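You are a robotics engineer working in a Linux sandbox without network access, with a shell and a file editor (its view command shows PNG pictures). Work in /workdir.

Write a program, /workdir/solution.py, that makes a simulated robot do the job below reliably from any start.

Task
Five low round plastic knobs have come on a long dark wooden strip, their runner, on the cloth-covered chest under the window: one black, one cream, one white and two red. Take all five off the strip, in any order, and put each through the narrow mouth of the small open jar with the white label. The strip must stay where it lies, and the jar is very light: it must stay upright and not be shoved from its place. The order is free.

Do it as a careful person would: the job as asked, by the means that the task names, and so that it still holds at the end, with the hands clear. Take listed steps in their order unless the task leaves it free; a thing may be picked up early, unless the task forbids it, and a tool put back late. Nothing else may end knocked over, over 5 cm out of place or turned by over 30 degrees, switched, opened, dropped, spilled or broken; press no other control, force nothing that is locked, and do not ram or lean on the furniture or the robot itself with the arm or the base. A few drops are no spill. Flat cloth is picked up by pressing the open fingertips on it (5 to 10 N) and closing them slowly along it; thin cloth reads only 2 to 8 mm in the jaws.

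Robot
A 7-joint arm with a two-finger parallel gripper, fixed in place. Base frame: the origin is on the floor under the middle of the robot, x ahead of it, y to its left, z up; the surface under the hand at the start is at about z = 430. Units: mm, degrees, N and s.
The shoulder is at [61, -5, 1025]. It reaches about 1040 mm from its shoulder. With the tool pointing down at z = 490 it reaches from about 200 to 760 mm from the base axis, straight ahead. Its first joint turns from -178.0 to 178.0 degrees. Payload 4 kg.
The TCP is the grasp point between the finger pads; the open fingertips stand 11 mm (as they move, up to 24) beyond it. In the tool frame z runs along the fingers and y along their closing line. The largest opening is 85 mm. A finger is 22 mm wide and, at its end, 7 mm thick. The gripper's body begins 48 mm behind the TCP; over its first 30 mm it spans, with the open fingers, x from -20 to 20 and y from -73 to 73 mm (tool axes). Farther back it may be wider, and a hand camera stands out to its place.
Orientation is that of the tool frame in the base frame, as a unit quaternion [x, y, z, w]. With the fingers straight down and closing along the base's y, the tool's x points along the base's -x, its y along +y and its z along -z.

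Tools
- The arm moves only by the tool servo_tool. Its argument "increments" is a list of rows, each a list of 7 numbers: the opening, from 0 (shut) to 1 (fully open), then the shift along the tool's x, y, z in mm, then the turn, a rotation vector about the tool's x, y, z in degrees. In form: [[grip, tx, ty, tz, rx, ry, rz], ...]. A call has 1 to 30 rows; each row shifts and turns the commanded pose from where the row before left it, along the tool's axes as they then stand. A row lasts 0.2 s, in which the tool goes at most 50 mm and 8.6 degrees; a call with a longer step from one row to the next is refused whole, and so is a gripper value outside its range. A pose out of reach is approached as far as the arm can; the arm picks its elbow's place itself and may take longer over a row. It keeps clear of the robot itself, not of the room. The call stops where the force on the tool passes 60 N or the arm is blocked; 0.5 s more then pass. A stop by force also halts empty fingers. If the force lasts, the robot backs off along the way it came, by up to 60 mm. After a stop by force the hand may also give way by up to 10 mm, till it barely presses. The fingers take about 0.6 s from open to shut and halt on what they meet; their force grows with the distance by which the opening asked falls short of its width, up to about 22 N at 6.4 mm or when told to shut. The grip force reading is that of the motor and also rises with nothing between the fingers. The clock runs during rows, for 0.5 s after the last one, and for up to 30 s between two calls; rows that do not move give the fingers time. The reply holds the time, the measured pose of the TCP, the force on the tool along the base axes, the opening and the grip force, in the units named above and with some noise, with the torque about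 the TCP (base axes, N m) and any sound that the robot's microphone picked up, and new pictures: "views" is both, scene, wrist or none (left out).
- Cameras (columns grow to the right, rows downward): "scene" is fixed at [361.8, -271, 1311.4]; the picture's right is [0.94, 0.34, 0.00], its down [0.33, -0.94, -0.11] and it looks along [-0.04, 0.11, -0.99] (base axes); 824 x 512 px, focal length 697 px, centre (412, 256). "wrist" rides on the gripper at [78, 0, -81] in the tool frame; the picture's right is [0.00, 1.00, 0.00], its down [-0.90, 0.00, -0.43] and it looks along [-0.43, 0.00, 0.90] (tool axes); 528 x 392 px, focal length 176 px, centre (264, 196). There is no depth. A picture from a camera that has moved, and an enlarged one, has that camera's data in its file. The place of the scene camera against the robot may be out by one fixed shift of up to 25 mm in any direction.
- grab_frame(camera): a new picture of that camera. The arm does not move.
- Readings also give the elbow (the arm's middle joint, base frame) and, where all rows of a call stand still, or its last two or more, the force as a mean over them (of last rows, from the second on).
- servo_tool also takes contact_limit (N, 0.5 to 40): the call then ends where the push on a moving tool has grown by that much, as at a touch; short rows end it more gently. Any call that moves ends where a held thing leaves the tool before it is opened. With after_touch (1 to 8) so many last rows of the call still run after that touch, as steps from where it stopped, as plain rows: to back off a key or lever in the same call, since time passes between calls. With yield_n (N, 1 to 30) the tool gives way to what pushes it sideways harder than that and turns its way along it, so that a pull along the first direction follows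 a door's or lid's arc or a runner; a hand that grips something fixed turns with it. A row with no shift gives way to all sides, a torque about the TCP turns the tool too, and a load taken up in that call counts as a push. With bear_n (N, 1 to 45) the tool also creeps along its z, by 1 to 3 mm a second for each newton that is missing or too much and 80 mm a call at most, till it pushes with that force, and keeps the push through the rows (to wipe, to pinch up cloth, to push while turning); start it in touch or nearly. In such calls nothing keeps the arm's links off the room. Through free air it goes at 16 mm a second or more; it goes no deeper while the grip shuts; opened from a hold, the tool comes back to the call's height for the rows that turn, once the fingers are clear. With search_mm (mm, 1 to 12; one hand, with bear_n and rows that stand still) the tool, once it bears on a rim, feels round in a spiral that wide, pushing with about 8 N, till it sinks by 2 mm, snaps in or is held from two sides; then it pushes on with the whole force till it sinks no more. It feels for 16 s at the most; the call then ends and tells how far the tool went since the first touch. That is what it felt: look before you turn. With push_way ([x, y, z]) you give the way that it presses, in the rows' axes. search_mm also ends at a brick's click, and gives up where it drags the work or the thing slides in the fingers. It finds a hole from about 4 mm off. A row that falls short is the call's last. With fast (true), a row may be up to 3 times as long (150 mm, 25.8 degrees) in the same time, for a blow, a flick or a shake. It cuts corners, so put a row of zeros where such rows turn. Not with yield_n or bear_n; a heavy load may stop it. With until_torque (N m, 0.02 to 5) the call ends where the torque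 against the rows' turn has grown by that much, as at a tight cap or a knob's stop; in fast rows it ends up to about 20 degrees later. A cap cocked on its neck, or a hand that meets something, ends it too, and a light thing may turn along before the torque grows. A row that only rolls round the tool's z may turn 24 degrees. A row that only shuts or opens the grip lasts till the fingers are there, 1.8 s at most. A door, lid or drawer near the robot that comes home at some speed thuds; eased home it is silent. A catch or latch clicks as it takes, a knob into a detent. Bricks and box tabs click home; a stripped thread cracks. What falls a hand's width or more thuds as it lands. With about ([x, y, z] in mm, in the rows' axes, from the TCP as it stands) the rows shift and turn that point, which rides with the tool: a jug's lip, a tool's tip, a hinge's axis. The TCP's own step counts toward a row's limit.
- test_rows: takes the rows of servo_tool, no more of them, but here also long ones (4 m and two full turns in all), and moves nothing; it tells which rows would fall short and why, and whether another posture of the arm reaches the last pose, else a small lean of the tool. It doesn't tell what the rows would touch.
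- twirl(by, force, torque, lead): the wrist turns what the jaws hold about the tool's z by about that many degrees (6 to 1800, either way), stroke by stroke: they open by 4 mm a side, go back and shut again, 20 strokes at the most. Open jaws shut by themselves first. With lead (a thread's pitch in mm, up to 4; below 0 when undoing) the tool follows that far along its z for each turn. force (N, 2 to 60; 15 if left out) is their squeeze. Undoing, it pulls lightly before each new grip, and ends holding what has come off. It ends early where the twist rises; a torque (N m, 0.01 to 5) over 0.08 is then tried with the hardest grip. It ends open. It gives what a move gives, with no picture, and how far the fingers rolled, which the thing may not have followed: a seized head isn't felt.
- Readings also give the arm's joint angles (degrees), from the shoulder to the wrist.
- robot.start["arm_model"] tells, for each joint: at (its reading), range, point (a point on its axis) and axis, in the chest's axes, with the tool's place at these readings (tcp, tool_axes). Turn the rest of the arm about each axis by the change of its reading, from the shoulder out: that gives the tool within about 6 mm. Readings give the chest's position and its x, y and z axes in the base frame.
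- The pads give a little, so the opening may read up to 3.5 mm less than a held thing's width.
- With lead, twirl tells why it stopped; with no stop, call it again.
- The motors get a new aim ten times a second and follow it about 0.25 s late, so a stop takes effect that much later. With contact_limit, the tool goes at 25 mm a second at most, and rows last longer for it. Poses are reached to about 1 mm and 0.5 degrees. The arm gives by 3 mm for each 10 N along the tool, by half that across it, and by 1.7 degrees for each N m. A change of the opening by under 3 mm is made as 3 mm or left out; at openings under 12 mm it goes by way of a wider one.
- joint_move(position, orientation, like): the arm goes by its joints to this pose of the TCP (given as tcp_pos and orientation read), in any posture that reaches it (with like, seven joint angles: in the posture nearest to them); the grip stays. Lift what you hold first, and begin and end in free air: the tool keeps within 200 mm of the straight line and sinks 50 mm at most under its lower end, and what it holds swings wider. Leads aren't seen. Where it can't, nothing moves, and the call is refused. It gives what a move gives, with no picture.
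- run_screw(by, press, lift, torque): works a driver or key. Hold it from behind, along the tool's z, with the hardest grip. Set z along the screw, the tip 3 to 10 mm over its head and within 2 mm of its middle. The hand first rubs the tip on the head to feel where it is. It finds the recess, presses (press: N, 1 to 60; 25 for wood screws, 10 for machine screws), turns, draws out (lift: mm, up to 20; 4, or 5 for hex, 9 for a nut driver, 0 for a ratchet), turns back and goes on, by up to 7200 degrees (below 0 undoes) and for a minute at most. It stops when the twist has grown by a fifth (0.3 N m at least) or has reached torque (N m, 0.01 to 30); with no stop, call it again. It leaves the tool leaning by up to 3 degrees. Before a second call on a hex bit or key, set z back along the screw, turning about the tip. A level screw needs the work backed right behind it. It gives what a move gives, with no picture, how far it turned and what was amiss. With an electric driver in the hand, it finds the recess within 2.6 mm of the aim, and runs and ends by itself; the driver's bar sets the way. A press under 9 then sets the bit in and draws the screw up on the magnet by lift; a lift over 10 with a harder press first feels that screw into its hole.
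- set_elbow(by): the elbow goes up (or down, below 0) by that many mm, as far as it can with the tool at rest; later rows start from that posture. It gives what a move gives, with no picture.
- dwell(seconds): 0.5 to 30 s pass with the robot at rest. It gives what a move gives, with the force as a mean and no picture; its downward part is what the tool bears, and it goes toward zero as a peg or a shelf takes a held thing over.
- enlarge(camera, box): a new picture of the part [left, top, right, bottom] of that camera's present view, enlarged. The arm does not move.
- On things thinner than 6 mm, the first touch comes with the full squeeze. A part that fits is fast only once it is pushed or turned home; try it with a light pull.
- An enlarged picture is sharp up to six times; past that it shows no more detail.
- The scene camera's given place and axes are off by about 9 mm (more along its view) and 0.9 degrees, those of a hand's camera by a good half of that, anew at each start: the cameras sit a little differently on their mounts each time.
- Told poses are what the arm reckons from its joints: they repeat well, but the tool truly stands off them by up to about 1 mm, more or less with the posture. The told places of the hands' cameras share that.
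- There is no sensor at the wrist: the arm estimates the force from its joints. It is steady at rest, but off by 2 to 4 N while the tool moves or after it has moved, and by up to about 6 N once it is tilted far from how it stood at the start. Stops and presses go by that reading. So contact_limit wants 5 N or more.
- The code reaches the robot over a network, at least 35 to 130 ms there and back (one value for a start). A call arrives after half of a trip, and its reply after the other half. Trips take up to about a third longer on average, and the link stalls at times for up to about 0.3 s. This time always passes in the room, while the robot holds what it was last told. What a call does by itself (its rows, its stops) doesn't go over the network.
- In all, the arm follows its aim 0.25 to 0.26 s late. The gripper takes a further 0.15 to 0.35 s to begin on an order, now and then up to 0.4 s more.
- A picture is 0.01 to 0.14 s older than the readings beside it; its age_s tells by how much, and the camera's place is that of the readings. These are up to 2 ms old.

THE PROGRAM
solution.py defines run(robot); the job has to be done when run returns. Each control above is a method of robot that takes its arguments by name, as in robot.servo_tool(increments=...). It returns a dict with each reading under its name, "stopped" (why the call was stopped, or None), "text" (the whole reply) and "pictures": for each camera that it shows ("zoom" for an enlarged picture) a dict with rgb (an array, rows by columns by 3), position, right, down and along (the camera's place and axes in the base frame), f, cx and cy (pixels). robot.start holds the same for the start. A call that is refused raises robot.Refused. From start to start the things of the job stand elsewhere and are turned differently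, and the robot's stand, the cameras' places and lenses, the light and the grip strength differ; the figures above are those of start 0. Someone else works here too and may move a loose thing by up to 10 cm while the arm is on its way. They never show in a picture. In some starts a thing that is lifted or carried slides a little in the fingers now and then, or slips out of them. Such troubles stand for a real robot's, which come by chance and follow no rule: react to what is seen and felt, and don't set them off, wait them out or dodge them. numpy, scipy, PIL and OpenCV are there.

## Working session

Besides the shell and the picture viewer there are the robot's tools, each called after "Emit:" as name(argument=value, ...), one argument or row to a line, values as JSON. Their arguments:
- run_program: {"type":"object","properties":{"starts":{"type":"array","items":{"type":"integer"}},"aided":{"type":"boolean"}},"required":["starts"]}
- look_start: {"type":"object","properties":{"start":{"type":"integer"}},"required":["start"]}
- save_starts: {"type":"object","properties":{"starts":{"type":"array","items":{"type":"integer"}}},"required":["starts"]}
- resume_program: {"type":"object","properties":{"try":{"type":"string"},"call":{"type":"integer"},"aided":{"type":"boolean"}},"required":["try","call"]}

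Start 0 reads:
t: 0.0
tcp_pos: [492.3, -78.5, 773.0]
orientation: [0.002, 1.0, -0.001, 0.001]
contact_force: [0.0, 0.0, 0.0]
wrist_torque: [0.0, 0.0, 0.0]
finger_gap: 85.2
grip_force: 0.0
joint angles: [12.0, 43.4, 33.7, 108.5, -36.9, 39.3, -136.3]
elbow: [347.0, 53.9, 1327.9]
chest position: [-0.0, -0.1, 1024.7]
chest axes: [[1.0, 0.0002, 0.0], [-0.0002, 1.0, 0.0], [0.0, 0.0, 1.0]]
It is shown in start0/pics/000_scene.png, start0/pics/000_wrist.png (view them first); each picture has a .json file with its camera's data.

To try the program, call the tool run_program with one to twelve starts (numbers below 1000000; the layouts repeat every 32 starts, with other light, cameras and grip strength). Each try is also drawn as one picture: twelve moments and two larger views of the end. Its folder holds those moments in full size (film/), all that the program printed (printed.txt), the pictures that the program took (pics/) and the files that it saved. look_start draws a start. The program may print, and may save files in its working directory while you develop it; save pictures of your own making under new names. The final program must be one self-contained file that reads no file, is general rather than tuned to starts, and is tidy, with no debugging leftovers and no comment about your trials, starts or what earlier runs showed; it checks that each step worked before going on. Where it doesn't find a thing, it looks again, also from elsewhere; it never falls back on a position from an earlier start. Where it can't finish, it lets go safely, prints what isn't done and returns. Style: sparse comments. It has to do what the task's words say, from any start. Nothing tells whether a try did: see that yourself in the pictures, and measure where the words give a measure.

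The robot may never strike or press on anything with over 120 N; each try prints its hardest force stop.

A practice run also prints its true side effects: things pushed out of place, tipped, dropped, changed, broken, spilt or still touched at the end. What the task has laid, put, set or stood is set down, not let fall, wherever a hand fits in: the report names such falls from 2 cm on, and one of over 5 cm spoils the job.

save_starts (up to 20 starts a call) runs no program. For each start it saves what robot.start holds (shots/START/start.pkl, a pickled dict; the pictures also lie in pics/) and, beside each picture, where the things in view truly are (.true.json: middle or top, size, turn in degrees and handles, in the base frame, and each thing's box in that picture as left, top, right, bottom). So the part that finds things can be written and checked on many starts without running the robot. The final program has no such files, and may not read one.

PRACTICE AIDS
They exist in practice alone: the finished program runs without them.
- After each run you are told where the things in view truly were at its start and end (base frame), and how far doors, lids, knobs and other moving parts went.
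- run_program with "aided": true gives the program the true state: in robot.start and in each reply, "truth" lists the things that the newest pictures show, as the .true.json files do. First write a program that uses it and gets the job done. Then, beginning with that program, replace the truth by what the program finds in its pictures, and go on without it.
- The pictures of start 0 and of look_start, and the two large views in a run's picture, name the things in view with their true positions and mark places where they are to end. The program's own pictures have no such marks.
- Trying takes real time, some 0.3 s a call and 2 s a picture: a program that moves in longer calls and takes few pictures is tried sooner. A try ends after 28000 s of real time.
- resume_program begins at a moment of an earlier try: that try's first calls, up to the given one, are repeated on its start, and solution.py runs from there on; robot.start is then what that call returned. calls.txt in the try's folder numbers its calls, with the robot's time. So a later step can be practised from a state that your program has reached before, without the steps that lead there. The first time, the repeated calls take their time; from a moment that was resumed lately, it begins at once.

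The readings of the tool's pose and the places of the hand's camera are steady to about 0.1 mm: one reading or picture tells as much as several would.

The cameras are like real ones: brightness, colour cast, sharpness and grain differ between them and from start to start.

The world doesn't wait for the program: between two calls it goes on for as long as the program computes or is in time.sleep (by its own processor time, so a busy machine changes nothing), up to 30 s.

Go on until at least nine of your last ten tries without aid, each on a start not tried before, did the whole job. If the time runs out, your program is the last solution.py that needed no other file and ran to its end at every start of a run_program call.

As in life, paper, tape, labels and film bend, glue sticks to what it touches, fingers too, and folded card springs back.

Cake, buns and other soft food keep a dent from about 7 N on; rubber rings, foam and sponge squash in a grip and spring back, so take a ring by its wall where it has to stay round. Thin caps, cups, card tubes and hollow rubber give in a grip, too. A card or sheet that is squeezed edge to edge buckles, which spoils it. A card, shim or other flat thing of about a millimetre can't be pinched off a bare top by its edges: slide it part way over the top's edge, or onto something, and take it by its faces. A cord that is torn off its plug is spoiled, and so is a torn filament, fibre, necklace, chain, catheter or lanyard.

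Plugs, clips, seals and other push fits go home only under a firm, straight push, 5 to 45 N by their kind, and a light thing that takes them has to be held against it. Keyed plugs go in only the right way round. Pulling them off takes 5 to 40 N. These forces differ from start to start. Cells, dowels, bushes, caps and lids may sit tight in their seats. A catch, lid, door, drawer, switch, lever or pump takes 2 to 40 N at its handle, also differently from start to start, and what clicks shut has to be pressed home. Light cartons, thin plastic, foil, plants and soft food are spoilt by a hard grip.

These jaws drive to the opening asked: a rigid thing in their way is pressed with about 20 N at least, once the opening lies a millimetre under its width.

```bash
cd /workdir; ls -laR . | head -50; cat start0/pics/*.json; nproc; free -g; python3 -V; pip list 2>/dev/null
```

```text
.:
total 16
drwxr-xr-x  4 agent agent 4096 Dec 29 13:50 .
drwxr-xr-x 22 root  root  4096 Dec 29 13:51 ..
drwxr-xr-x  2 agent agent 4096 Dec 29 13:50 pics
drwxr-xr-x  3 agent agent 4096 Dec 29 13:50 start0

./pics:
total 8
drwxr-xr-x 2 agent agent 4096 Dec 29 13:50 .
drwxr-xr-x 4 agent agent 4096 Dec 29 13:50 ..

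./start0:
total 12
drwxr-xr-x 3 agent agent 4096 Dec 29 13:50 .
drwxr-xr-x 4 agent agent 4096 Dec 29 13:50 ..
drwxr-xr-x 2 agent agent 4096 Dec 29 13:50 pics

./start0/pics:
total 900
drwxr-xr-x 2 agent agent   4096 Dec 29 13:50 .
drwxr-xr-x 3 agent agent   4096 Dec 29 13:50 ..
-rw-r--r-- 1 agent agent    196 Jan  1  1970 000_scene.json
-rw-r--r-- 1 agent agent 600034 Jan  1  1970 000_scene.png
-rw-r--r-- 1 agent agent    189 Jan  1  1970 000_wrist.json
-rw-r--r-- 1 agent agent 301963 Jan  1  1970 000_wrist.png
{"position": [361.8, -271.0, 1311.4], "right": [0.9417, 0.3364, 0.0], "down": [0.3343, -0.9358, -0.1117], "along": [-0.0376, 0.1051, -0.9937], "f": 696.9, "cx": 412.0, "cy": 256.0, "age_s": 0.089}{"position": [414.0, -77.2, 854.6], "right": [0.005, 1.0, -0.0004], "down": [0.9024, -0.0043, 0.431], "along": [0.431, -0.0025, -0.9024], "f": 175.8, "cx": 264.0, "cy": 196.0, "age_s": 0.1}2
               total        used        free      shared  buff/cache   available
Mem:               3           0           3           0           0           3
Swap:              0           0           0
Python 3.13.15
```

View /workdir/start0/pics/000_scene.png

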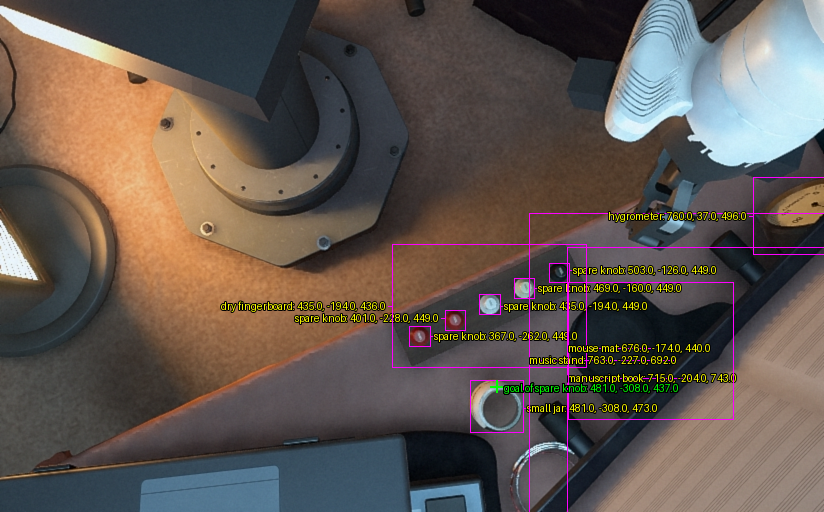

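View /workdir/start0/pics/000_wrist.png

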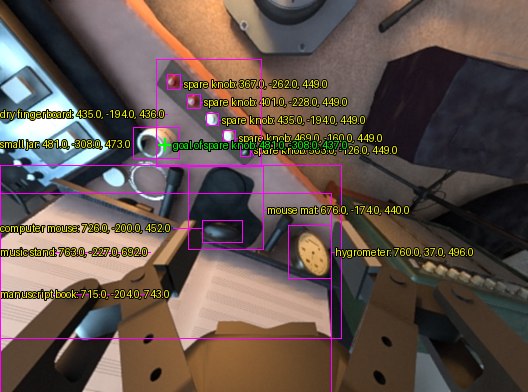

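Emit:
save_starts(
  starts=[0,1,2,3,4,5,6,7,8,9,10,11,12,13,14,15,16,17,18,19],
)

```text
shots/0: start.pkl, pics/000_scene.true.json, pics/000_wrist.true.json
shots/1: start.pkl, pics/000_scene.true.json, pics/000_wrist.true.json
shots/2: start.pkl, pics/000_scene.true.json, pics/000_wrist.true.json
shots/3: start.pkl, pics/000_scene.true.json, pics/000_wrist.true.json
shots/4: start.pkl, pics/000_scene.true.json, pics/000_wrist.true.json
shots/5: start.pkl, pics/000_scene.true.json, pics/000_wrist.true.json
shots/6: start.pkl, pics/000_scene.true.json, pics/000_wrist.true.json
shots/7: start.pkl, pics/000_scene.true.json, pics/000_wrist.true.json
shots/8: start.pkl, pics/000_scene.true.json, pics/000_wrist.true.json
shots/9: start.pkl, pics/000_scene.true.json, pics/000_wrist.true.json
shots/10: start.pkl, pics/000_scene.true.json, pics/000_wrist.true.json
shots/11: start.pkl, pics/000_scene.true.json, pics/000_wrist.true.json
shots/12: start.pkl, pics/000_scene.true.json, pics/000_wrist.true.json
shots/13: start.pkl, pics/000_scene.true.json, pics/000_wrist.true.json
shots/14: start.pkl, pics/000_scene.true.json, pics/000_wrist.true.json
shots/15: start.pkl, pics/000_scene.true.json, pics/000_wrist.true.json
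shots/16: start.pkl, pics/000_scene.true.json, pics/000_wrist.true.json
shots/17: start.pkl, pics/000_scene.true.json, pics/000_wrist.true.json
shots/18: start.pkl, pics/000_scene.true.json, pics/000_wrist.true.json
shots/19: start.pkl, pics/000_scene.true.json, pics/000_wrist.true.json
```

```bash
cd /workdir; ls -R shots/0; cat shots/0/pics/000_scene.true.json; echo; cat shots/0/pics/000_wrist.true.json; python3 -c "
import pickle
d=pickle.load(open('shots/0/start.pkl','rb'))
for k,v in d.items():
    if k!='pictures': print(k,':',v)
for k,v in d['pictures'].items():
    print(k,{a:(b if a!='rgb' else b.shape) for a,b in v.items()})
"; python3 -c "import cv2,scipy,numpy,PIL;print(cv2.__version__,scipy.__version__,numpy.__version__,PIL.__version__)"
```

```text
shots/0:
pics
start.pkl

shots/0/pics:
000_scene.json
000_scene.png
000_scene.true.json
000_wrist.json
000_wrist.png
000_wrist.true.json
{"time_s": 0.0, "things": [{"name": "spare knob", "centre": [503.0, -126.0, 449.0], "size": [25.0, 25.0, 15.0], "yaw": -45.0, "tilt": 0, "foot_top_z": [442.0, 457.0], "box": [549, 263, 569, 282]}, {"name": "small jar", "centre": [481.0, -308.0, 473.0], "size": [58.0, 58.0, 86.0], "yaw": -134.0, "tilt": 0, "foot_top_z": [430.0, 516.0], "box": [470, 380, 523, 432]}, {"name": "spare knob", "centre": [469.0, -160.0, 449.0], "size": [25.0, 25.0, 15.0], "yaw": -45.0, "tilt": 0, "foot_top_z": [442.0, 457.0], "box": [514, 278, 534, 298]}, {"name": "spare knob", "centre": [435.0, -194.0, 449.0], "size": [25.0, 25.0, 15.0], "yaw": -45.0, "tilt": 0, "foot_top_z": [442.0, 457.0], "box": [479, 294, 500, 314]}, {"name": "spare knob", "centre": [401.0, -228.0, 449.0], "size": [25.0, 25.0, 15.0], "yaw": -45.0, "tilt": 0, "foot_top_z": [442.0, 457.0], "box": [445, 310, 465, 330]}, {"name": "spare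 knob", "centre": [367.0, -262.0, 449.0], "size": [25.0, 25.0, 15.0], "yaw": -45.0, "tilt": 0, "foot_top_z": [442.0, 457.0], "box": [409, 326, 430, 346]}, {"name": "manuscript book", "centre": [715.0, -204.0, 743.0], "size": [532.0, 10.0, 336.0], "yaw": -116.0, "tilt": 20, "foot_top_z": [583.0, 903.0], "box": [567, 247, 824, 512]}, {"name": "music stand", "centre": [763.0, -227.0, 692.0], "size": [554.0, 337.0, 524.0], "yaw": -116.0, "tilt": 0, "foot_top_z": [430.0, 955.0], "box": [529, 213, 824, 512]}, {"name": "dry fingerboard", "centre": [435.0, -194.0, 436.0], "size": [240.0, 60.0, 12.0], "yaw": -135.0, "tilt": 0, "foot_top_z": [430.0, 442.0], "box": [392, 244, 586, 367]}, {"name": "mouse mat", "centre": [676.0, -174.0, 440.0], "size": [209.0, 237.0, 20.0], "yaw": -118.0, "tilt": 0, "foot_top_z": [430.0, 450.0], "box": [568, 282, 733, 419]}, {"name": "hygrometer", "centre": [760.0, 37.0, 496.0], "size": [122.0, 70.0, 132.0], "yaw": -127.0, "tilt": 0, "foot_top_z": [430.0, 562.0], "box": [753, 177, 824, 254]}, {"name": "computer mouse", "centre": [726.0, -200.0, 452.0], "size": [112.0, 62.0, 36.0], "yaw": -100.0, "tilt": 0, "foot_top_z": [434.0, 470.0]}]}
{"time_s": 0.0, "things": [{"name": "spare knob", "centre": [503.0, -126.0, 449.0], "size": [25.0, 25.0, 15.0], "yaw": -45.0, "tilt": 0, "foot_top_z": [442.0, 457.0], "box": [240, 145, 250, 156]}, {"name": "small jar", "centre": [481.0, -308.0, 473.0], "size": [58.0, 58.0, 86.0], "yaw": -134.0, "tilt": 0, "foot_top_z": [430.0, 516.0], "box": [133, 127, 179, 158]}, {"name": "spare knob", "centre": [469.0, -160.0, 449.0], "size": [25.0, 25.0, 15.0], "yaw": -45.0, "tilt": 0, "foot_top_z": [442.0, 457.0], "box": [223, 130, 235, 141]}, {"name": "spare knob", "centre": [435.0, -194.0, 449.0], "size": [25.0, 25.0, 15.0], "yaw":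 -45.0, "tilt": 0, "foot_top_z": [442.0, 457.0], "box": [206, 113, 218, 125]}, {"name": "spare knob", "centre": [401.0, -228.0, 449.0], "size": [25.0, 25.0, 15.0], "yaw": -45.0, "tilt": 0, "foot_top_z": [442.0, 457.0], "box": [187, 94, 200, 108]}, {"name": "spare knob", "centre": [367.0, -262.0, 449.0], "size": [25.0, 25.0, 15.0], "yaw": -45.0, "tilt": 0, "foot_top_z": [442.0, 457.0], "box": [167, 74, 180, 89]}, {"name": "manuscript book", "centre": [715.0, -204.0, 743.0], "size": [532.0, 10.0, 336.0], "yaw": -116.0, "tilt": 20, "foot_top_z": [583.0, 903.0], "box": [0, 193, 331, 392]}, {"name": "music stand", "centre": [763.0, -227.0, 692.0], "size": [554.0, 337.0, 524.0], "yaw": -116.0, "tilt": 0, "foot_top_z": [430.0, 955.0], "box": [0, 165, 341, 338]}, {"name": "dry fingerboard", "centre": [435.0, -194.0, 436.0], "size": [240.0, 60.0, 12.0], "yaw": -135.0, "tilt": 0, "foot_top_z": [430.0, 442.0], "box": [156, 59, 261, 166]}, {"name": "mouse mat", "centre": [676.0, -174.0, 440.0], "size": [209.0, 237.0, 20.0], "yaw": -118.0, "tilt": 0, "foot_top_z": [430.0, 450.0], "box": [188, 166, 263, 249]}, {"name": "hygrometer", "centre": [760.0, 37.0, 496.0], "size": [122.0, 70.0, 132.0], "yaw": -127.0, "tilt": 0, "foot_top_z": [430.0, 562.0], "box": [288, 225, 331, 278]}, {"name": "computer mouse", "centre": [726.0, -200.0, 452.0], "size": [112.0, 62.0, 36.0], "yaw": -100.0, "tilt": 0, "foot_top_z": [434.0, 470.0], "box": [202, 220, 242, 242]}]}stopped : None
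text : t: 0.0
tcp_pos: [492.3, -78.5, 773.0]
orientation: [0.002, 1.0, -0.001, 0.001]
contact_force: [0.0, 0.0, 0.0]
wrist_torque: [0.0, 0.0, 0.0]
finger_gap: 85.2
grip_force: 0.0
joint angles: [12.0, 43.4, 33.7, 108.5, -36.9, 39.3, -136.3]
elbow: [347.0, 53.9, 1327.9]
chest position: [-0.0, -0.1, 1024.7]
chest axes: [[1.0, 0.0002, 0.0], [-0.0002, 1.0, 0.0], [0.0, 0.0, 1.0]]
t : 0.0
tcp_pos : [492.3, -78.5, 773.0]
orientation : [0.002, 1.0, -0.001, 0.001]
contact_force : [0.0, 0.0, 0.0]
wrist_torque : [0.0, 0.0, 0.0]
finger_gap : 85.2
grip_force : 0.0
joint angles : [12.0, 43.4, 33.7, 108.5, -36.9, 39.3, -136.3]
elbow : [347.0, 53.9, 1327.9]
chest position : [-0.0, -0.1, 1024.7]
chest axes : [[1.0, 0.0002, 0.0], [-0.0002, 1.0, 0.0], [0.0, 0.0, 1.0]]
arm_model : {'at': [11.99, 43.4, 33.67, 108.5, -36.88, 39.32, -136.26], 'range': [[-175.0, 175.0], [-126.0, 126.0], [-175.0, 175.0], [2.0, 145.0], [-175.0, 175.0], [-117.0, 117.0], [-175.0, 175.0]], 'point': [[60.0, 0.0, -128.4], [61.1, -5.3, 0.0], [203.8, 18.5, 152.9], [346.6, 54.3, 303.3], [443.3, -31.8, 139.8], [491.8, -78.4, 57.9], [492.1, -78.4, -109.5]], 'axis': [[0.0, 0.0, 1.0], [-0.2077, 0.9782, 0.0], [-0.6721, -0.1427, -0.7266], [0.2212, 0.8978, -0.3809], [-0.4569, 0.4405, 0.7728], [0.694, 0.72, -0.0001], [-0.001, 0.001, 1.0]], 'slides': [False, False, False, False, False, False, False], 'tcp': [492.2, -78.6, -251.6], 'tool_axes': [[-1.0, 0.0037, -0.001], [0.0037, 1.0, -0.001], [0.001, -0.001, -1.0]]}
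scene {'position': array([ 361.8, -271. , 1311.4]), 'right': array([0.9417, 0.3364, 0.    ]), 'down': array([ 0.3343, -0.9358, -0.1117]), 'along': array([-0.0376,  0.1051, -0.9937]), 'f': 696.9, 'cx': 412.0, 'cy': 256.0, 'age_s': 0.089, 'rgb': (512, 824, 3)}
wrist {'position': array([414. , -77.2, 854.6]), 'right': array([ 5.e-03,  1.e+00, -4.e-04]), 'down': array([ 0.9024, -0.0043,  0.431 ]), 'along': array([ 0.431 , -0.0025, -0.9024]), 'f': 175.8, 'cx': 264.0, 'cy': 196.0, 'age_s': 0.1, 'rgb': (392, 528, 3)}
4.12.0 1.16.1 2.3.5 12.3.0
```

Emit:
save_starts(
  starts=[20,21,22,23,24,25,26,27,28,29,30,31],
)

```text
shots/20: start.pkl, pics/000_scene.true.json, pics/000_wrist.true.json
shots/21: start.pkl, pics/000_scene.true.json, pics/000_wrist.true.json
shots/22: start.pkl, pics/000_scene.true.json, pics/000_wrist.true.json
shots/23: start.pkl, pics/000_scene.true.json, pics/000_wrist.true.json
shots/24: start.pkl, pics/000_scene.true.json, pics/000_wrist.true.json
shots/25: start.pkl, pics/000_scene.true.json, pics/000_wrist.true.json
shots/26: start.pkl, pics/000_scene.true.json, pics/000_wrist.true.json
shots/27: start.pkl, pics/000_scene.true.json, pics/000_wrist.true.json
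shots/28: start.pkl, pics/000_scene.true.json, pics/000_wrist.true.json
shots/29: start.pkl, pics/000_scene.true.json, pics/000_wrist.true.json
shots/30: start.pkl, pics/000_scene.true.json, pics/000_wrist.true.json
shots/31: start.pkl, pics/000_scene.true.json, pics/000_wrist.true.json
```

```bash
cd /workdir; cat > summ.py <<'E'
import pickle,json,numpy as np,sys,glob
from PIL import Image, ImageDraw
for s in range(20):
    d=pickle.load(open(f'shots/{s}/start.pkl','rb'))
    th=json.load(open(f'shots/{s}/pics/000_scene.true.json'))['things']+json.load(open(f'shots/{s}/pics/000_wrist.true.json'))['things']
    seen={}
    for t in th: seen[(t['name'],tuple(t['centre']))]=t
    sc=d['pictures']['scene']
    print(s,'tcp',d['tcp_pos'],d['orientation'],'cam',sc['position'],sc['along'],sc['f'],d['pictures']['wrist']['f'], d['chest position'])
    for t in seen.values():
        print('    ',t['name'],t['centre'],t['size'],t['yaw'],t['foot_top_z'])
E
python3 summ.py | head -150
```

```text
0 tcp [492.3, -78.5, 773.0] [0.002, 1.0, -0.001, 0.001] cam [ 361.8 -271.  1311.4] [-0.0376  0.1051 -0.9937] 696.9 175.8 [-0.0, -0.1, 1024.7]
     spare knob [503.0, -126.0, 449.0] [25.0, 25.0, 15.0] -45.0 [442.0, 457.0]
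     small jar [481.0, -308.0, 473.0] [58.0, 58.0, 86.0] -134.0 [430.0, 516.0]
     spare knob [469.0, -160.0, 449.0] [25.0, 25.0, 15.0] -45.0 [442.0, 457.0]
     spare knob [435.0, -194.0, 449.0] [25.0, 25.0, 15.0] -45.0 [442.0, 457.0]
     spare knob [401.0, -228.0, 449.0] [25.0, 25.0, 15.0] -45.0 [442.0, 457.0]
     spare knob [367.0, -262.0, 449.0] [25.0, 25.0, 15.0] -45.0 [442.0, 457.0]
     manuscript book [715.0, -204.0, 743.0] [532.0, 10.0, 336.0] -116.0 [583.0, 903.0]
     music stand [763.0, -227.0, 692.0] [554.0, 337.0, 524.0] -116.0 [430.0, 955.0]
     dry fingerboard [435.0, -194.0, 436.0] [240.0, 60.0, 12.0] -135.0 [430.0, 442.0]
     mouse mat [676.0, -174.0, 440.0] [209.0, 237.0, 20.0] -118.0 [430.0, 450.0]
     hygrometer [760.0, 37.0, 496.0] [122.0, 70.0, 132.0] -127.0 [430.0, 562.0]
     computer mouse [726.0, -200.0, 452.0] [112.0, 62.0, 36.0] -100.0 [434.0, 470.0]
1 tcp [145.8, -470.8, 744.1] [-0.001, 1.0, 0.0, 0.001] cam [ 121.1 -105.1 1322. ] [ 0.3559 -0.1339 -0.9249] 703.4 175.8 [0.1, 0.1, 1024.7]
     spare knob [467.0, -162.0, 449.0] [25.0, 25.0, 15.0] -45.0 [442.0, 457.0]
     small jar [446.0, -343.0, 473.0] [58.0, 58.0, 86.0] -134.0 [430.0, 516.0]
     spare knob [433.0, -196.0, 449.0] [25.0, 25.0, 15.0] -45.0 [442.0, 457.0]
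     spare knob [400.0, -230.0, 449.0] [25.0, 25.0, 15.0] -45.0 [442.0, 457.0]
     spare knob [366.0, -264.0, 449.0] [25.0, 25.0, 15.0] -45.0 [442.0, 457.0]
     spare knob [332.0, -298.0, 449.0] [25.0, 25.0, 15.0] -45.0 [442.0, 457.0]Traceback (most recent call last):
  File "/workdir/summ.py", line 11, in <module>
    print('    ',t['name'],t['centre'],t['size'],t['yaw'],t['foot_top_z'])
                                       ~^^^^^^^^
KeyError: 'size'
```

```bash
cd /workdir; cat > summ.py <<'E'
import pickle,json,numpy as np,sys,glob
for s in range(32):
    d=pickle.load(open(f'shots/{s}/start.pkl','rb'))
    th=json.load(open(f'shots/{s}/pics/000_scene.true.json'))['things']+json.load(open(f'shots/{s}/pics/000_wrist.true.json'))['things']
    seen={}
    for t in th: seen[(t['name'],tuple(t.get('centre',[])))]=t
    sc=d['pictures']['scene']
    print(s,'tcp',d['tcp_pos'],d['orientation'],'cam',sc['position'],sc['along'],sc['f'],d['pictures']['wrist']['f'], d['chest position'])
    ks=[t for t in seen.values() if t['name']=='spare knob']
    print('    knobs',[t['centre'][:2] for t in ks], set(tuple(t['size']) for t in ks))
    for t in seen.values():
        if t['name'] in('small jar','dry fingerboard','music stand'):print('    ',t['name'],t['centre'],t.get('size'),t.get('yaw'),t.get('foot_top_z'))
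    print('    ',[ (t['name']) for t in seen.values() if t['name'] not in('small jar','dry fingerboard','music stand','spare knob')])
E
python3 summ.py; cat shots/1/pics/000_scene.true.json
```

```text
0 tcp [492.3, -78.5, 773.0] [0.002, 1.0, -0.001, 0.001] cam [ 361.8 -271.  1311.4] [-0.0376  0.1051 -0.9937] 696.9 175.8 [-0.0, -0.1, 1024.7]
    knobs [[503.0, -126.0], [469.0, -160.0], [435.0, -194.0], [401.0, -228.0], [367.0, -262.0]] {(25.0, 25.0, 15.0)}
     small jar [481.0, -308.0, 473.0] [58.0, 58.0, 86.0] -134.0 [430.0, 516.0]
     music stand [763.0, -227.0, 692.0] [554.0, 337.0, 524.0] -116.0 [430.0, 955.0]
     dry fingerboard [435.0, -194.0, 436.0] [240.0, 60.0, 12.0] -135.0 [430.0, 442.0]
     ['manuscript book', 'mouse mat', 'hygrometer', 'computer mouse']
1 tcp [145.8, -470.8, 744.1] [-0.001, 1.0, 0.0, 0.001] cam [ 121.1 -105.1 1322. ] [ 0.3559 -0.1339 -0.9249] 703.4 175.8 [0.1, 0.1, 1024.7]
    knobs [[467.0, -162.0], [433.0, -196.0], [400.0, -230.0], [366.0, -264.0], [332.0, -298.0]] {(25.0, 25.0, 15.0)}
     small jar [446.0, -343.0, 473.0] [58.0, 58.0, 86.0] -134.0 [430.0, 516.0]
     ['laptop space bar', 'laptop', 'laptop enter key', 'laptop record key', 'laptop stand', 'effects board', 'padded sleeve', 'effects board down footswitch', 'effects cable', 'effects board tone knob']
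2 tcp [169.6, -384.8, 741.2] [0.0, 1.0, 0.0, 0.0] cam [ 423.9  -72.9 1293.4] [-0.1228 -0.3072 -0.9437] 703.4 175.8 [0.0, -0.1, 1024.9]
    knobs [[503.0, -197.0], [469.0, -231.0], [435.0, -265.0], [401.0, -299.0], [367.0, -333.0]] {(25.0, 25.0, 15.0)}
     small jar [481.0, -379.0, 473.0] [58.0, 58.0, 86.0] -134.0 [430.0, 516.0]
     dry fingerboard [435.0, -265.0, 436.0] [240.0, 60.0, 12.0] -135.0 [430.0, 442.0]
     ['laptop space bar', 'laptop', 'effects board rhythm footswitch', 'effects board loop footswitch', 'effects board up footswitch', 'effects board down footswitch', 'laptop stand', 'padded sleeve', 'effects board']
3 tcp [443.9, -18.0, 802.5] [0.001, 1.0, 0.0, 0.0] cam [ 160.2 -242.5 1265.2] [ 0.3511  0.068  -0.9339] 687.0 175.8 [-0.1, -0.2, 1024.8]
    knobs [[538.0, -162.0], [504.0, -196.0], [470.0, -230.0], [436.0, -264.0], [402.0, -298.0]] {(25.0, 25.0, 15.0)}
     small jar [517.0, -343.0, 473.0] [58.0, 58.0, 86.0] -134.0 [430.0, 516.0]
     dry fingerboard [470.0, -230.0, 436.0] [240.0, 60.0, 12.0] -135.0 [430.0, 442.0]
     music stand [799.0, -263.0, 692.0] [554.0, 337.0, 524.0] -116.0 [430.0, 955.0]
     ['manuscript book']
4 tcp [367.9, -261.2, 774.9] [0.0, 1.0, 0.0, 0.0] cam [ 425.3   82.3 1267.9] [-0.0919 -0.3879 -0.9171] 703.4 175.8 [-0.1, 0.0, 1024.7]
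    knobs [[538.0, -91.0], [504.0, -125.0], [470.0, -159.0], [436.0, -193.0], [402.0, -227.0]] {(25.0, 25.0, 15.0)}
     small jar [517.0, -273.0, 473.0] [58.0, 58.0, 86.0] -134.0 [430.0, 516.0]
     dry fingerboard [470.0, -159.0, 436.0] [240.0, 60.0, 12.0] -135.0 [430.0, 442.0]
     ['laptop space bar', 'laptop', 'effects board up footswitch', 'effects board down footswitch', 'effects cable', 'manuscript book', 'effects board tone knob', 'effects board level knob', 'effects board rate knob']
5 tcp [587.1, -138.1, 797.9] [0.0, 1.0, 0.0, 0.001] cam [ 327.1 -212.8 1314.9] [ 0.0926  0.0319 -0.9952] 596.5 175.8 [0.1, 0.0, 1024.8]
    knobs [[503.0, -126.0], [469.0, -160.0], [435.0, -194.0], [401.0, -228.0], [367.0, -262.0]] {(25.0, 25.0, 15.0)}
     small jar [481.0, -308.0, 473.0] [58.0, 58.0, 86.0] -134.0 [430.0, 516.0]
     music stand [763.0, -227.0, 692.0] [554.0, 337.0, 524.0] -116.0 [430.0, 955.0]
     dry fingerboard [435.0, -194.0, 436.0] [240.0, 60.0, 12.0] -135.0 [430.0, 442.0]
     ['manuscript book', 'mouse mat', 'hygrometer', 'coiled string', 'effects board down footswitch']
6 tcp [573.1, -201.0, 814.5] [0.0, 1.0, 0.0, 0.0] cam [  97.  -172.3 1277.7] [ 0.359  -0.0329 -0.9328] 635.8 175.8 [-0.0, 0.0, 1024.9]
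    knobs [[467.0, -162.0], [433.0, -196.0], [400.0, -230.0], [366.0, -264.0], [332.0, -298.0]] {(25.0, 25.0, 15.0)}
     small jar [446.0, -343.0, 473.0] [58.0, 58.0, 86.0] -134.0 [430.0, 516.0]
     music stand [728.0, -263.0, 692.0] [554.0, 337.0, 524.0] -116.0 [430.0, 955.0]
     dry fingerboard [400.0, -230.0, 436.0] [240.0, 60.0, 12.0] -135.0 [430.0, 442.0]
     ['manuscript book', 'mouse mat', 'computer mouse', 'hygrometer', 'coiled string', 'effects board down footswitch']
7 tcp [447.8, -228.5, 799.7] [0.0, 1.0, -0.001, 0.001] cam [ 565.3 -397.4 1277.8] [-0.2584  0.2374 -0.9364] 703.0 175.8 [0.2, -0.0, 1024.8]
    knobs [[503.0, -197.0], [469.0, -231.0], [435.0, -265.0], [401.0, -299.0], [367.0, -333.0]] {(25.0, 25.0, 15.0)}
     small jar [481.0, -379.0, 473.0] [58.0, 58.0, 86.0] -134.0 [430.0, 516.0]
     music stand [763.0, -298.0, 692.0] [554.0, 337.0, 524.0] -116.0 [430.0, 955.0]
     dry fingerboard [435.0, -265.0, 436.0] [240.0, 60.0, 12.0] -135.0 [430.0, 442.0]
     ['manuscript book', 'laptop space bar', 'mouse mat', 'effects board down footswitch', 'laptop', 'coiled string']
8 tcp [308.7, -448.1, 754.0] [0.0, 1.0, 0.0, 0.001] cam [ 509.9 -276.  1318.5] [-0.2374  0.0233 -0.9711] 703.4 175.8 [-0.1, 0.2, 1024.9]
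    knobs [[538.0, -162.0], [504.0, -196.0], [470.0, -230.0], [436.0, -264.0], [402.0, -298.0]] {(25.0, 25.0, 15.0)}
     small jar [517.0, -343.0, 473.0] [58.0, 58.0, 86.0] -134.0 [430.0, 516.0]
     ['laptop space bar', 'laptop', 'laptop record key', 'laptop stand', 'effects board down footswitch', 'effects cable', 'effects board rate knob', 'effects board', 'effects board level knob', 'effects board tone knob']
9 tcp [484.4, -180.7, 778.7] [0.001, 1.0, -0.001, 0.001] cam [ 331.9 -358.6 1279.7] [ 0.0717  0.3073 -0.9489] 703.4 175.8 [-0.0, -0.1, 1024.8]
    knobs [[538.0, -91.0], [504.0, -125.0], [470.0, -159.0], [436.0, -193.0], [402.0, -227.0]] {(25.0, 25.0, 15.0)}
     small jar [517.0, -273.0, 473.0] [58.0, 58.0, 86.0] -134.0 [430.0, 516.0]
     music stand [799.0, -192.0, 692.0] [554.0, 337.0, 524.0] -116.0 [430.0, 955.0]
     dry fingerboard [470.0, -159.0, 436.0] [240.0, 60.0, 12.0] -135.0 [430.0, 442.0]
     ['manuscript book', 'effects board down footswitch', 'laptop', 'effects board up footswitch', 'mouse mat', 'coiled string', 'effects cable', 'small jar lid']
10 tcp [177.1, -424.8, 750.6] [0.0, 1.0, -0.001, 0.0] cam [ 460.2 -206.5 1343.8] [-0.2006  0.0034 -0.9797] 703.4 175.8 [-0.1, 0.1, 1025.0]
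    knobs [[503.0, -127.0], [469.0, -161.0], [435.0, -194.0], [401.0, -228.0], [367.0, -262.0]] {(25.0, 25.0, 15.0)}
     small jar [481.0, -308.0, 473.0] [58.0, 58.0, 86.0] -134.0 [430.0, 516.0]
     ['laptop space bar', 'laptop', 'laptop enter key', 'laptop record key', 'laptop stand', 'effects board up footswitch', 'effects board', 'padded sleeve', 'effects board down footswitch', 'effects board rate knob']
11 tcp [573.0, 81.3, 826.7] [0.0, 1.0, 0.0, 0.001] cam [ 364.6 -392.7 1328.5] [-0.0247  0.3783 -0.9254] 530.1 175.8 [-0.0, -0.1, 1024.8]
    knobs [[467.0, -162.0], [433.0, -196.0], [400.0, -230.0], [366.0, -264.0], [332.0, -298.0]] {(25.0, 25.0, 15.0)}
     small jar [446.0, -343.0, 473.0] [58.0, 58.0, 86.0] -134.0 [430.0, 516.0]
     music stand [728.0, -263.0, 692.0] [554.0, 337.0, 524.0] -116.0 [430.0, 955.0]
     ['manuscript book', 'green amp power switch', 'hygrometer', 'green amp master knob', 'green amp notch knob', 'green amp reverb knob', 'green amp chorus knob']
12 tcp [515.5, 1.6, 823.6] [-0.001, 1.0, 0.0, 0.0] cam [ 477.5 -413.  1307.2] [-0.1585  0.2343 -0.9592] 703.3 175.8 [0.0, -0.0, 1024.6]
    knobs [[503.0, -197.0], [469.0, -231.0], [435.0, -265.0], [401.0, -299.0], [367.0, -333.0]] {(25.0, 25.0, 15.0)}
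     small jar [481.0, -379.0, 473.0] [58.0, 58.0, 86.0] -134.0 [430.0, 516.0]
     music stand [763.0, -298.0, 692.0] [554.0, 337.0, 524.0] -116.0 [430.0, 955.0]
     ['manuscript book', 'hygrometer']
13 tcp [338.6, -476.9, 817.2] [0.0, 1.0, 0.0, 0.0] cam [ 574.  -226.7 1316.6] [-0.2801 -0.0606 -0.9581] 703.4 175.8 [-0.2, -0.1, 1024.8]
    knobs [[538.0, -162.0], [504.0, -196.0], [470.0, -230.0], [436.0, -264.0], [402.0, -298.0]] {(25.0, 25.0, 15.0)}
     small jar [517.0, -343.0, 473.0] [58.0, 58.0, 86.0] -134.0 [430.0, 516.0]
     ['laptop space bar', 'laptop record key', 'laptop', 'laptop lid', 'laptop stand', 'effects board up footswitch', 'effects cable', 'effects board down footswitch', 'effects board depth knob', 'effects board rate knob']
14 tcp [606.6, -157.5, 830.6] [0.0, 1.0, 0.0, 0.0] cam [ 325.8  -71.7 1319.6] [ 0.1433 -0.1553 -0.9774] 662.3 175.8 [-0.2, 0.1, 1024.8]
    knobs [[538.0, -91.0], [504.0, -125.0], [470.0, -159.0], [436.0, -193.0], [402.0, -227.0]] {(25.0, 25.0, 15.0)}
     small jar [517.0, -272.0, 473.0] [58.0, 58.0, 86.0] -134.0 [430.0, 516.0]
     music stand [799.0, -192.0, 692.0] [554.0, 337.0, 524.0] -116.0 [430.0, 955.0]
     dry fingerboard [470.0, -159.0, 436.0] [240.0, 60.0, 12.0] -135.0 [430.0, 442.0]
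     ['manuscript book', 'mouse mat', 'computer mouse', 'laptop record key', 'effects board down footswitch', 'laptop space bar', 'coiled string']
15 tcp [500.5, -6.5, 774.7] [0.001, 1.0, 0.001, 0.0] cam [ 587.2 -247.3 1306.1] [-0.3283  0.1547 -0.9318] 703.4 175.8 [-0.1, -0.1, 1025.0]
    knobs [[467.0, -162.0], [433.0, -196.0], [400.0, -230.0], [366.0, -264.0], [332.0, -298.0]] {(25.0, 25.0, 15.0)}
     small jar [446.0, -343.0, 473.0] [58.0, 58.0, 86.0] -134.0 [430.0, 516.0]
     music stand [728.0, -263.0, 692.0] [554.0, 337.0, 524.0] -116.0 [430.0, 955.0]
     dry fingerboard [400.0, -230.0, 436.0] [240.0, 60.0, 12.0] -135.0 [430.0, 442.0]
     ['manuscript book', 'hygrometer', 'green amp power switch', 'mouse mat', 'green amp master knob', 'computer mouse']
16 tcp [215.5, -430.9, 767.3] [0.0, 1.0, 0.0, 0.0] cam [ 498.  -291.6 1314.9] [-0.2565  0.0455 -0.9655] 703.4 175.8 [0.0, -0.0, 1024.8]
    knobs [[503.0, -197.0], [469.0, -231.0], [435.0, -265.0], [401.0, -299.0], [367.0, -333.0]] {(25.0, 25.0, 15.0)}
     small jar [481.0, -379.0, 473.0] [58.0, 58.0, 86.0] -134.0 [430.0, 516.0]
     ['laptop space bar', 'laptop', 'effects board up footswitch', 'laptop stand', 'effects board down footswitch', 'effects board depth knob', 'effects board', 'effects cable', 'effects board rate knob', 'padded sleeve']
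17 tcp [592.7, 101.2, 770.8] [0.0, 1.0, 0.0, 0.001] cam [ 229.2 -261.9 1319.1] [ 0.3298  0.1013 -0.9386] 531.5 175.8 [-0.0, 0.0, 1024.8]
    knobs [[538.0, -162.0], [504.0, -196.0], [470.0, -230.0], [436.0, -264.0], [402.0, -298.0]] {(25.0, 25.0, 15.0)}
     small jar [517.0, -343.0, 473.0] [58.0, 58.0, 86.0] -134.0 [430.0, 516.0]
     music stand [799.0, -263.0, 692.0] [554.0, 337.0, 524.0] -116.0 [430.0, 955.0]
     ['hygrometer', 'manuscript book', 'green amp reverb knob', 'green amp chorus knob']
18 tcp [243.2, -344.1, 769.7] [0.0, 1.0, 0.0, 0.0] cam [ 646.7 -252.9 1280.6] [-0.4102  0.0771 -0.9087] 703.4 175.8 [-0.1, -0.1, 1024.8]
    knobs [[538.0, -91.0], [504.0, -125.0], [470.0, -159.0], [436.0, -193.0], [402.0, -227.0]] {(25.0, 25.0, 15.0)}
     small jar [517.0, -273.0, 473.0] [58.0, 58.0, 86.0] -134.0 [430.0, 516.0]
     ['laptop space bar', 'laptop', 'laptop record key', 'effects board up footswitch', 'laptop stand', 'effects board down footswitch', 'effects board', 'effects board depth knob', 'effects cable', 'padded sleeve']
19 tcp [320.5, -452.2, 806.8] [0.0, 1.0, 0.0, 0.0] cam [ 377.3 -159.4 1326.9] [-0.1132 -0.1609 -0.9805] 703.4 175.8 [-0.1, 0.0, 1024.7]
    knobs [[467.0, -162.0], [433.0, -196.0], [400.0, -230.0], [366.0, -264.0], [332.0, -298.0]] {(25.0, 25.0, 15.0)}
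     small jar [446.0, -343.0, 473.0] [58.0, 58.0, 86.0] -134.0 [430.0, 516.0]
     ['laptop space bar', 'laptop record key', 'laptop', 'laptop lid', 'effects cable', 'effects board down footswitch', 'laptop stand', 'effects board rate knob', 'effects board level knob', 'effects board tone knob']
20 tcp [150.6, -457.4, 808.1] [0.0, 1.0, -0.001, 0.0] cam [ 475.2 -355.4 1337.7] [-0.1422  0.1594 -0.9769] 703.4 175.8 [0.1, 0.0, 1024.8]
    knobs [[503.0, -197.0], [469.0, -231.0], [435.0, -265.0], [401.0, -299.0], [367.0, -333.0]] {(25.0, 25.0, 15.0)}
     small jar [481.0, -379.0, 473.0] [58.0, 58.0, 86.0] -134.0 [430.0, 516.0]
     ['laptop space bar', 'laptop', 'laptop enter key', 'interface cable', 'laptop stand', 'laptop lid', 'effects board', 'padded sleeve']
21 tcp [548.6, -2.4, 760.4] [0.0, 1.0, 0.0, 0.0] cam [ 331.8 -270.9 1322.3] [ 0.1656  0.0986 -0.9813] 634.3 175.8 [0.0, -0.1, 1024.8]
    knobs [[538.0, -162.0], [504.0, -196.0], [470.0, -230.0], [436.0, -264.0], [402.0, -298.0]] {(25.0, 25.0, 15.0)}
     small jar [517.0, -343.0, 473.0] [58.0, 58.0, 86.0] -134.0 [430.0, 516.0]
     music stand [799.0, -263.0, 692.0] [554.0, 337.0, 524.0] -116.0 [430.0, 955.0]
     dry fingerboard [470.0, -230.0, 436.0] [240.0, 60.0, 12.0] -135.0 [430.0, 442.0]
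     ['manuscript book', 'hygrometer', 'mouse mat', 'green amp master knob', 'computer mouse']
22 tcp [236.2, -406.7, 765.8] [0.0, 1.0, 0.0, 0.0] cam [ 420.4 -208.5 1354.2] [-8.300e-02  5.000e-04 -9.966e-01] 703.4 175.8 [0.2, 0.1, 1024.6]
    knobs [[538.0, -91.0], [504.0, -125.0], [470.0, -159.0], [436.0, -193.0], [402.0, -227.0]] {(25.0, 25.0, 15.0)}
     small jar [517.0, -273.0, 473.0] [58.0, 58.0, 86.0] -134.0 [430.0, 516.0]
     ['laptop space bar', 'laptop', 'laptop record key', 'laptop enter key', 'laptop stand', 'laptop lid', 'effects board', 'padded sleeve', 'effects board down footswitch', 'effects cable']
23 tcp [396.8, -371.0, 820.2] [0.0, 1.0, 0.0, 0.0] cam [ 463.3 -245.  1315.9] [-0.0856  0.079  -0.9932] 622.6 175.8 [-0.3, -0.1, 1024.6]
    knobs [[538.0, -162.0], [504.0, -196.0], [470.0, -230.0], [436.0, -264.0], [402.0, -298.0]] {(25.0, 25.0, 15.0)}
     small jar [517.0, -343.0, 473.0] [58.0, 58.0, 86.0] -134.0 [430.0, 516.0]
     dry fingerboard [470.0, -230.0, 436.0] [240.0, 60.0, 12.0] -135.0 [430.0, 442.0]
     music stand [799.0, -263.0, 692.0] [554.0, 337.0, 524.0] -116.0 [430.0, 955.0]
     ['laptop space bar', 'laptop record key', 'laptop', 'effects board down footswitch', 'manuscript book', 'laptop lid', 'laptop stand', 'small jar lid']
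24 tcp [418.2, -117.5, 826.1] [0.0, 1.0, 0.0, 0.0] cam [ 588.  -258.5 1281.9] [-0.2703  0.1825 -0.9453] 703.4 175.8 [-0.0, -0.1, 1024.7]
    knobs [[538.0, -91.0], [504.0, -125.0], [470.0, -159.0], [436.0, -193.0], [402.0, -227.0]] {(25.0, 25.0, 15.0)}
     small jar [517.0, -272.0, 473.0] [58.0, 58.0, 86.0] -134.0 [430.0, 516.0]
     dry fingerboard [470.0, -159.0, 436.0] [240.0, 60.0, 12.0] -135.0 [430.0, 442.0]
     music stand [799.0, -192.0, 692.0] [554.0, 337.0, 524.0] -116.0 [430.0, 955.0]
     ['manuscript book', 'laptop space bar', 'laptop', 'effects board down footswitch']
25 tcp [154.5, -404.8, 789.9] [0.0, 1.0, 0.0, 0.0] cam [ 472.4  -52.4 1311.7] [-0.1656 -0.3413 -0.9253] 633.7 175.8 [-0.1, -0.2, 1024.8]
    knobs [[538.0, -162.0], [504.0, -196.0], [470.0, -230.0], [436.0, -264.0], [402.0, -298.0]] {(25.0, 25.0, 15.0)}
     small jar [517.0, -343.0, 473.0] [58.0, 58.0, 86.0] -134.0 [430.0, 516.0]
     ['laptop space bar', 'laptop', 'laptop enter key', 'laptop record key', 'interface cable', 'effects board loop footswitch', 'effects board rhythm footswitch', 'laptop stand', 'effects board up footswitch', 'effects board expression pedal']
26 tcp [591.0, -190.4, 782.4] [0.0, 1.0, 0.0, -0.001] cam [ 360.8 -110.2 1310.6] [ 0.0595 -0.1185 -0.9912] 691.7 175.8 [0.2, 0.0, 1024.9]
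    knobs [[538.0, -91.0], [504.0, -125.0], [470.0, -159.0], [436.0, -193.0], [402.0, -227.0]] {(25.0, 25.0, 15.0)}
     small jar [517.0, -272.0, 473.0] [58.0, 58.0, 86.0] -134.0 [430.0, 516.0]
     music stand [799.0, -192.0, 692.0] [554.0, 337.0, 524.0] -116.0 [430.0, 955.0]
     dry fingerboard [470.0, -159.0, 436.0] [240.0, 60.0, 12.0] -135.0 [430.0, 442.0]
     ['manuscript book', 'mouse mat', 'effects board down footswitch', 'coiled string', 'laptop space bar', 'small jar lid', 'effects board drive knob', 'effects cable']
27 tcp [328.2, -403.0, 793.4] [0.0, 1.0, -0.001, 0.0] cam [ 501.2 -226.1 1309.3] [-0.206  -0.0113 -0.9785] 703.4 175.8 [-0.2, 0.1, 1025.0]
    knobs [[538.0, -162.0], [504.0, -196.0], [470.0, -230.0], [436.0, -264.0], [402.0, -298.0]] {(25.0, 25.0, 15.0)}
     small jar [517.0, -343.0, 473.0] [58.0, 58.0, 86.0] -134.0 [430.0, 516.0]
     ['laptop space bar', 'laptop record key', 'laptop', 'effects board up footswitch', 'effects board down footswitch', 'laptop stand', 'effects cable', 'laptop lid', 'effects board rate knob', 'effects board level knob']
28 tcp [352.3, -414.0, 806.4] [-0.001, 1.0, 0.0, 0.002] cam [ 447.9 -121.6 1335.7] [-0.1151 -0.1309 -0.9847] 668.8 175.8 [-0.2, -0.1, 1024.6]
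    knobs [[538.0, -91.0], [504.0, -125.0], [470.0, -159.0], [436.0, -193.0], [402.0, -227.0]] {(25.0, 25.0, 15.0)}
     small jar [517.0, -272.0, 473.0] [58.0, 58.0, 86.0] -134.0 [430.0, 516.0]
     ['laptop space bar', 'laptop record key', 'laptop', 'laptop lid', 'laptop stand', 'effects cable', 'effects board down footswitch', 'effects board rate knob', 'effects board level knob', 'effects board tone knob']
29 tcp [410.2, 99.9, 792.0] [0.001, 1.0, 0.0, 0.001] cam [ 383.4 -201.9 1345.9] [-0.0361  0.072  -0.9968] 650.9 175.8 [0.0, 0.2, 1024.7]
    knobs [[538.0, -91.0], [504.0, -125.0], [470.0, -159.0], [436.0, -193.0], [402.0, -227.0]] {(25.0, 25.0, 15.0)}
     small jar [517.0, -272.0, 473.0] [58.0, 58.0, 86.0] -134.0 [430.0, 516.0]
     dry fingerboard [470.0, -159.0, 436.0] [240.0, 60.0, 12.0] -135.0 [430.0, 442.0]
     ['manuscript book']
30 tcp [468.5, -352.6, 783.0] [0.0, 1.0, 0.0, 0.0] cam [ 503.3 -115.9 1305.7] [-0.177  -0.0933 -0.9798] 703.4 175.8 [0.0, -0.0, 1025.0]
    knobs [[538.0, -91.0], [504.0, -125.0], [470.0, -159.0], [436.0, -193.0], [402.0, -227.0]] {(25.0, 25.0, 15.0)}
     small jar [517.0, -272.0, 473.0] [58.0, 58.0, 86.0] -134.0 [430.0, 516.0]
     ['laptop space bar', 'laptop', 'effects board down footswitch', 'effects cable', 'effects board tone knob', 'effects board drive knob', 'manuscript book', 'effects board power switch', 'laptop stand', 'small jar lid']
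31 tcp [227.0, -399.1, 751.6] [0.0, 1.0, 0.0, 0.0] cam [ 567.3 -260.2 1324.1] [-0.3113  0.0511 -0.9489] 703.4 175.8 [0.1, 0.3, 1024.9]
    knobs [[538.0, -91.0], [504.0, -125.0], [470.0, -159.0], [436.0, -193.0], [402.0, -227.0]] {(25.0, 25.0, 15.0)}
     small jar [517.0, -272.0, 473.0] [58.0, 58.0, 86.0] -134.0 [430.0, 516.0]
     ['laptop space bar', 'laptop', 'laptop enter key', 'laptop record key', 'laptop stand', 'effects board up footswitch', 'effects board', 'padded sleeve', 'effects board down footswitch', 'effects board rate knob']
{"time_s": 0.0, "things": [{"name": "spare knob", "centre": [467.0, -162.0, 449.0], "size": [25.0, 25.0, 15.0], "yaw": -45.0, "tilt": 0, "foot_top_z": [442.0, 457.0], "box": [368, 257, 387, 275]}, {"name": "small jar", "centre": [446.0, -343.0, 473.0], "size": [58.0, 58.0, 86.0], "yaw": -134.0, "tilt": 0, "foot_top_z": [430.0, 516.0], "box": [487, 198, 535, 258]}, {"name": "spare knob", "centre": [433.0, -196.0, 449.0], "size": [25.0, 25.0, 15.0], "yaw": -45.0, "tilt": 0, "foot_top_z": [442.0, 457.0], "box": [401, 271, 420, 289]}, {"name": "spare knob", "centre": [400.0, -230.0, 449.0], "size": [25.0, 25.0, 15.0], "yaw": -45.0, "tilt": 0, "foot_top_z": [442.0, 457.0], "box": [434, 285, 453, 303]}, {"name": "spare knob", "centre": [366.0, -264.0, 449.0], "size": [25.0, 25.0, 15.0], "yaw": -45.0, "tilt": 0, "foot_top_z": [442.0, 457.0], "box": [468, 299, 487, 318]}, {"name": "spare knob", "centre": [332.0, -298.0, 449.0], "size": [25.0, 25.0, 15.0], "yaw": -45.0, "tilt": 0, "foot_top_z": [442.0, 457.0], "box": [502, 314, 521, 332]}, {"name": "laptop space bar", "centre": [249.0, -539.0, 743.0], "handles": [[249.0, -539.0, 744.0]], "moves": "slides", "axis": [0.14, -0.29, -0.95], "now": -0.0, "shut_open": [0.0, 2.0], "box": [777, 175, 824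, 221]}, {"name": "laptop", "centre": [229.0, -584.0, 743.0], "size": [386.0, 267.0, 16.0], "yaw": -153.0, "tilt": 19, "foot_top_z": [693.0, 794.0], "box": [623, 0, 824, 341]}, {"name": "laptop enter key", "centre": [142.0, -643.0, 758.0], "handles": [[142.0, -643.0, 759.0]], "moves": "slides", "axis": [0.14, -0.29, -0.95], "now": -0.0, "shut_open": [0.0, 2.0]}, {"name": "laptop record key", "centre": [299.0, -575.0, 761.0], "handles": [[299.0, -574.0, 762.0]], "moves": "slides", "axis": [0.14, -0.29, -0.95], "now": -0.0, "shut_open": [0.0, 2.0]}, {"name": "laptop stand", "centre": [242.0, -650.0, 602.0], "size": [338.0, 396.0, 343.0], "yaw": -153.0, "tilt": 0, "foot_top_z": [430.0, 773.0], "box": [654, 232, 802, 344]}, {"name": "effects board", "centre": [280.0, -657.0, 500.0], "size": [520.0, 260.0, 70.0], "yaw": -153.0, "tilt": 0, "foot_top_z": [465.0, 535.0], "box": [564, 64, 824, 392]}, {"name": "padded sleeve", "centre": [272.0, -641.0, 449.0], "size": [550.0, 320.0, 32.0], "yaw": -153.0, "tilt": 0, "foot_top_z": [433.0, 465.0], "box": [536, 86, 808, 415]}, {"name": "effects board down footswitch", "centre": [438.0, -492.0, 510.0], "handles": [[437.0, -491.0, 516.0]], "moves": "slides", "axis": [0.05, -0.1, -0.99], "now": -0.0, "shut_open": [0.0, 3.0], "box": [606, 166, 641, 200]}, {"name": "effects cable", "centre": [459.0, -615.0, 567.0], "corners": [[589.0, -600.0, 520.0], [576.0, -575.0, 562.0], [278.0, -709.0, 594.0], [278.0, -709.0, 594.0]], "top_z": 594.0, "box": [640, 52, 693, 122]}, {"name": "effects board tone knob", "centre": [474.0, -590.0, 520.0], "handles": [[474.0, -590.0, 523.0]], "moves": "turns", "axis": [0.05, -0.1, -0.99], "pivot": [475.0, -591.0, 512.0], "now": 150.0, "shut_open": [0.0, 300.0], "box": [671, 126, 685, 141]}]}
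```

```bash
cd /workdir; mkdir -p v; cat > mont.py <<'E'
import pickle,numpy as np,cv2
for k in range(4):
    ims=[]
    for s in range(8*k,8*k+8):
        d=pickle.load(open(f'shots/{s}/start.pkl','rb'))
        im=d['pictures']['scene']['rgb'][:,:,::-1].copy()
        cv2.putText(im,str(s),(10,30),0,1,(0,255,0),2)
        ims.append(im)
    M=np.vstack([np.hstack(ims[i:i+2]) for i in range(0,8,2)])
    cv2.imwrite(f'v/m{k}.jpg',M)
E
python3 mont.py
```

```text
(no output)
```

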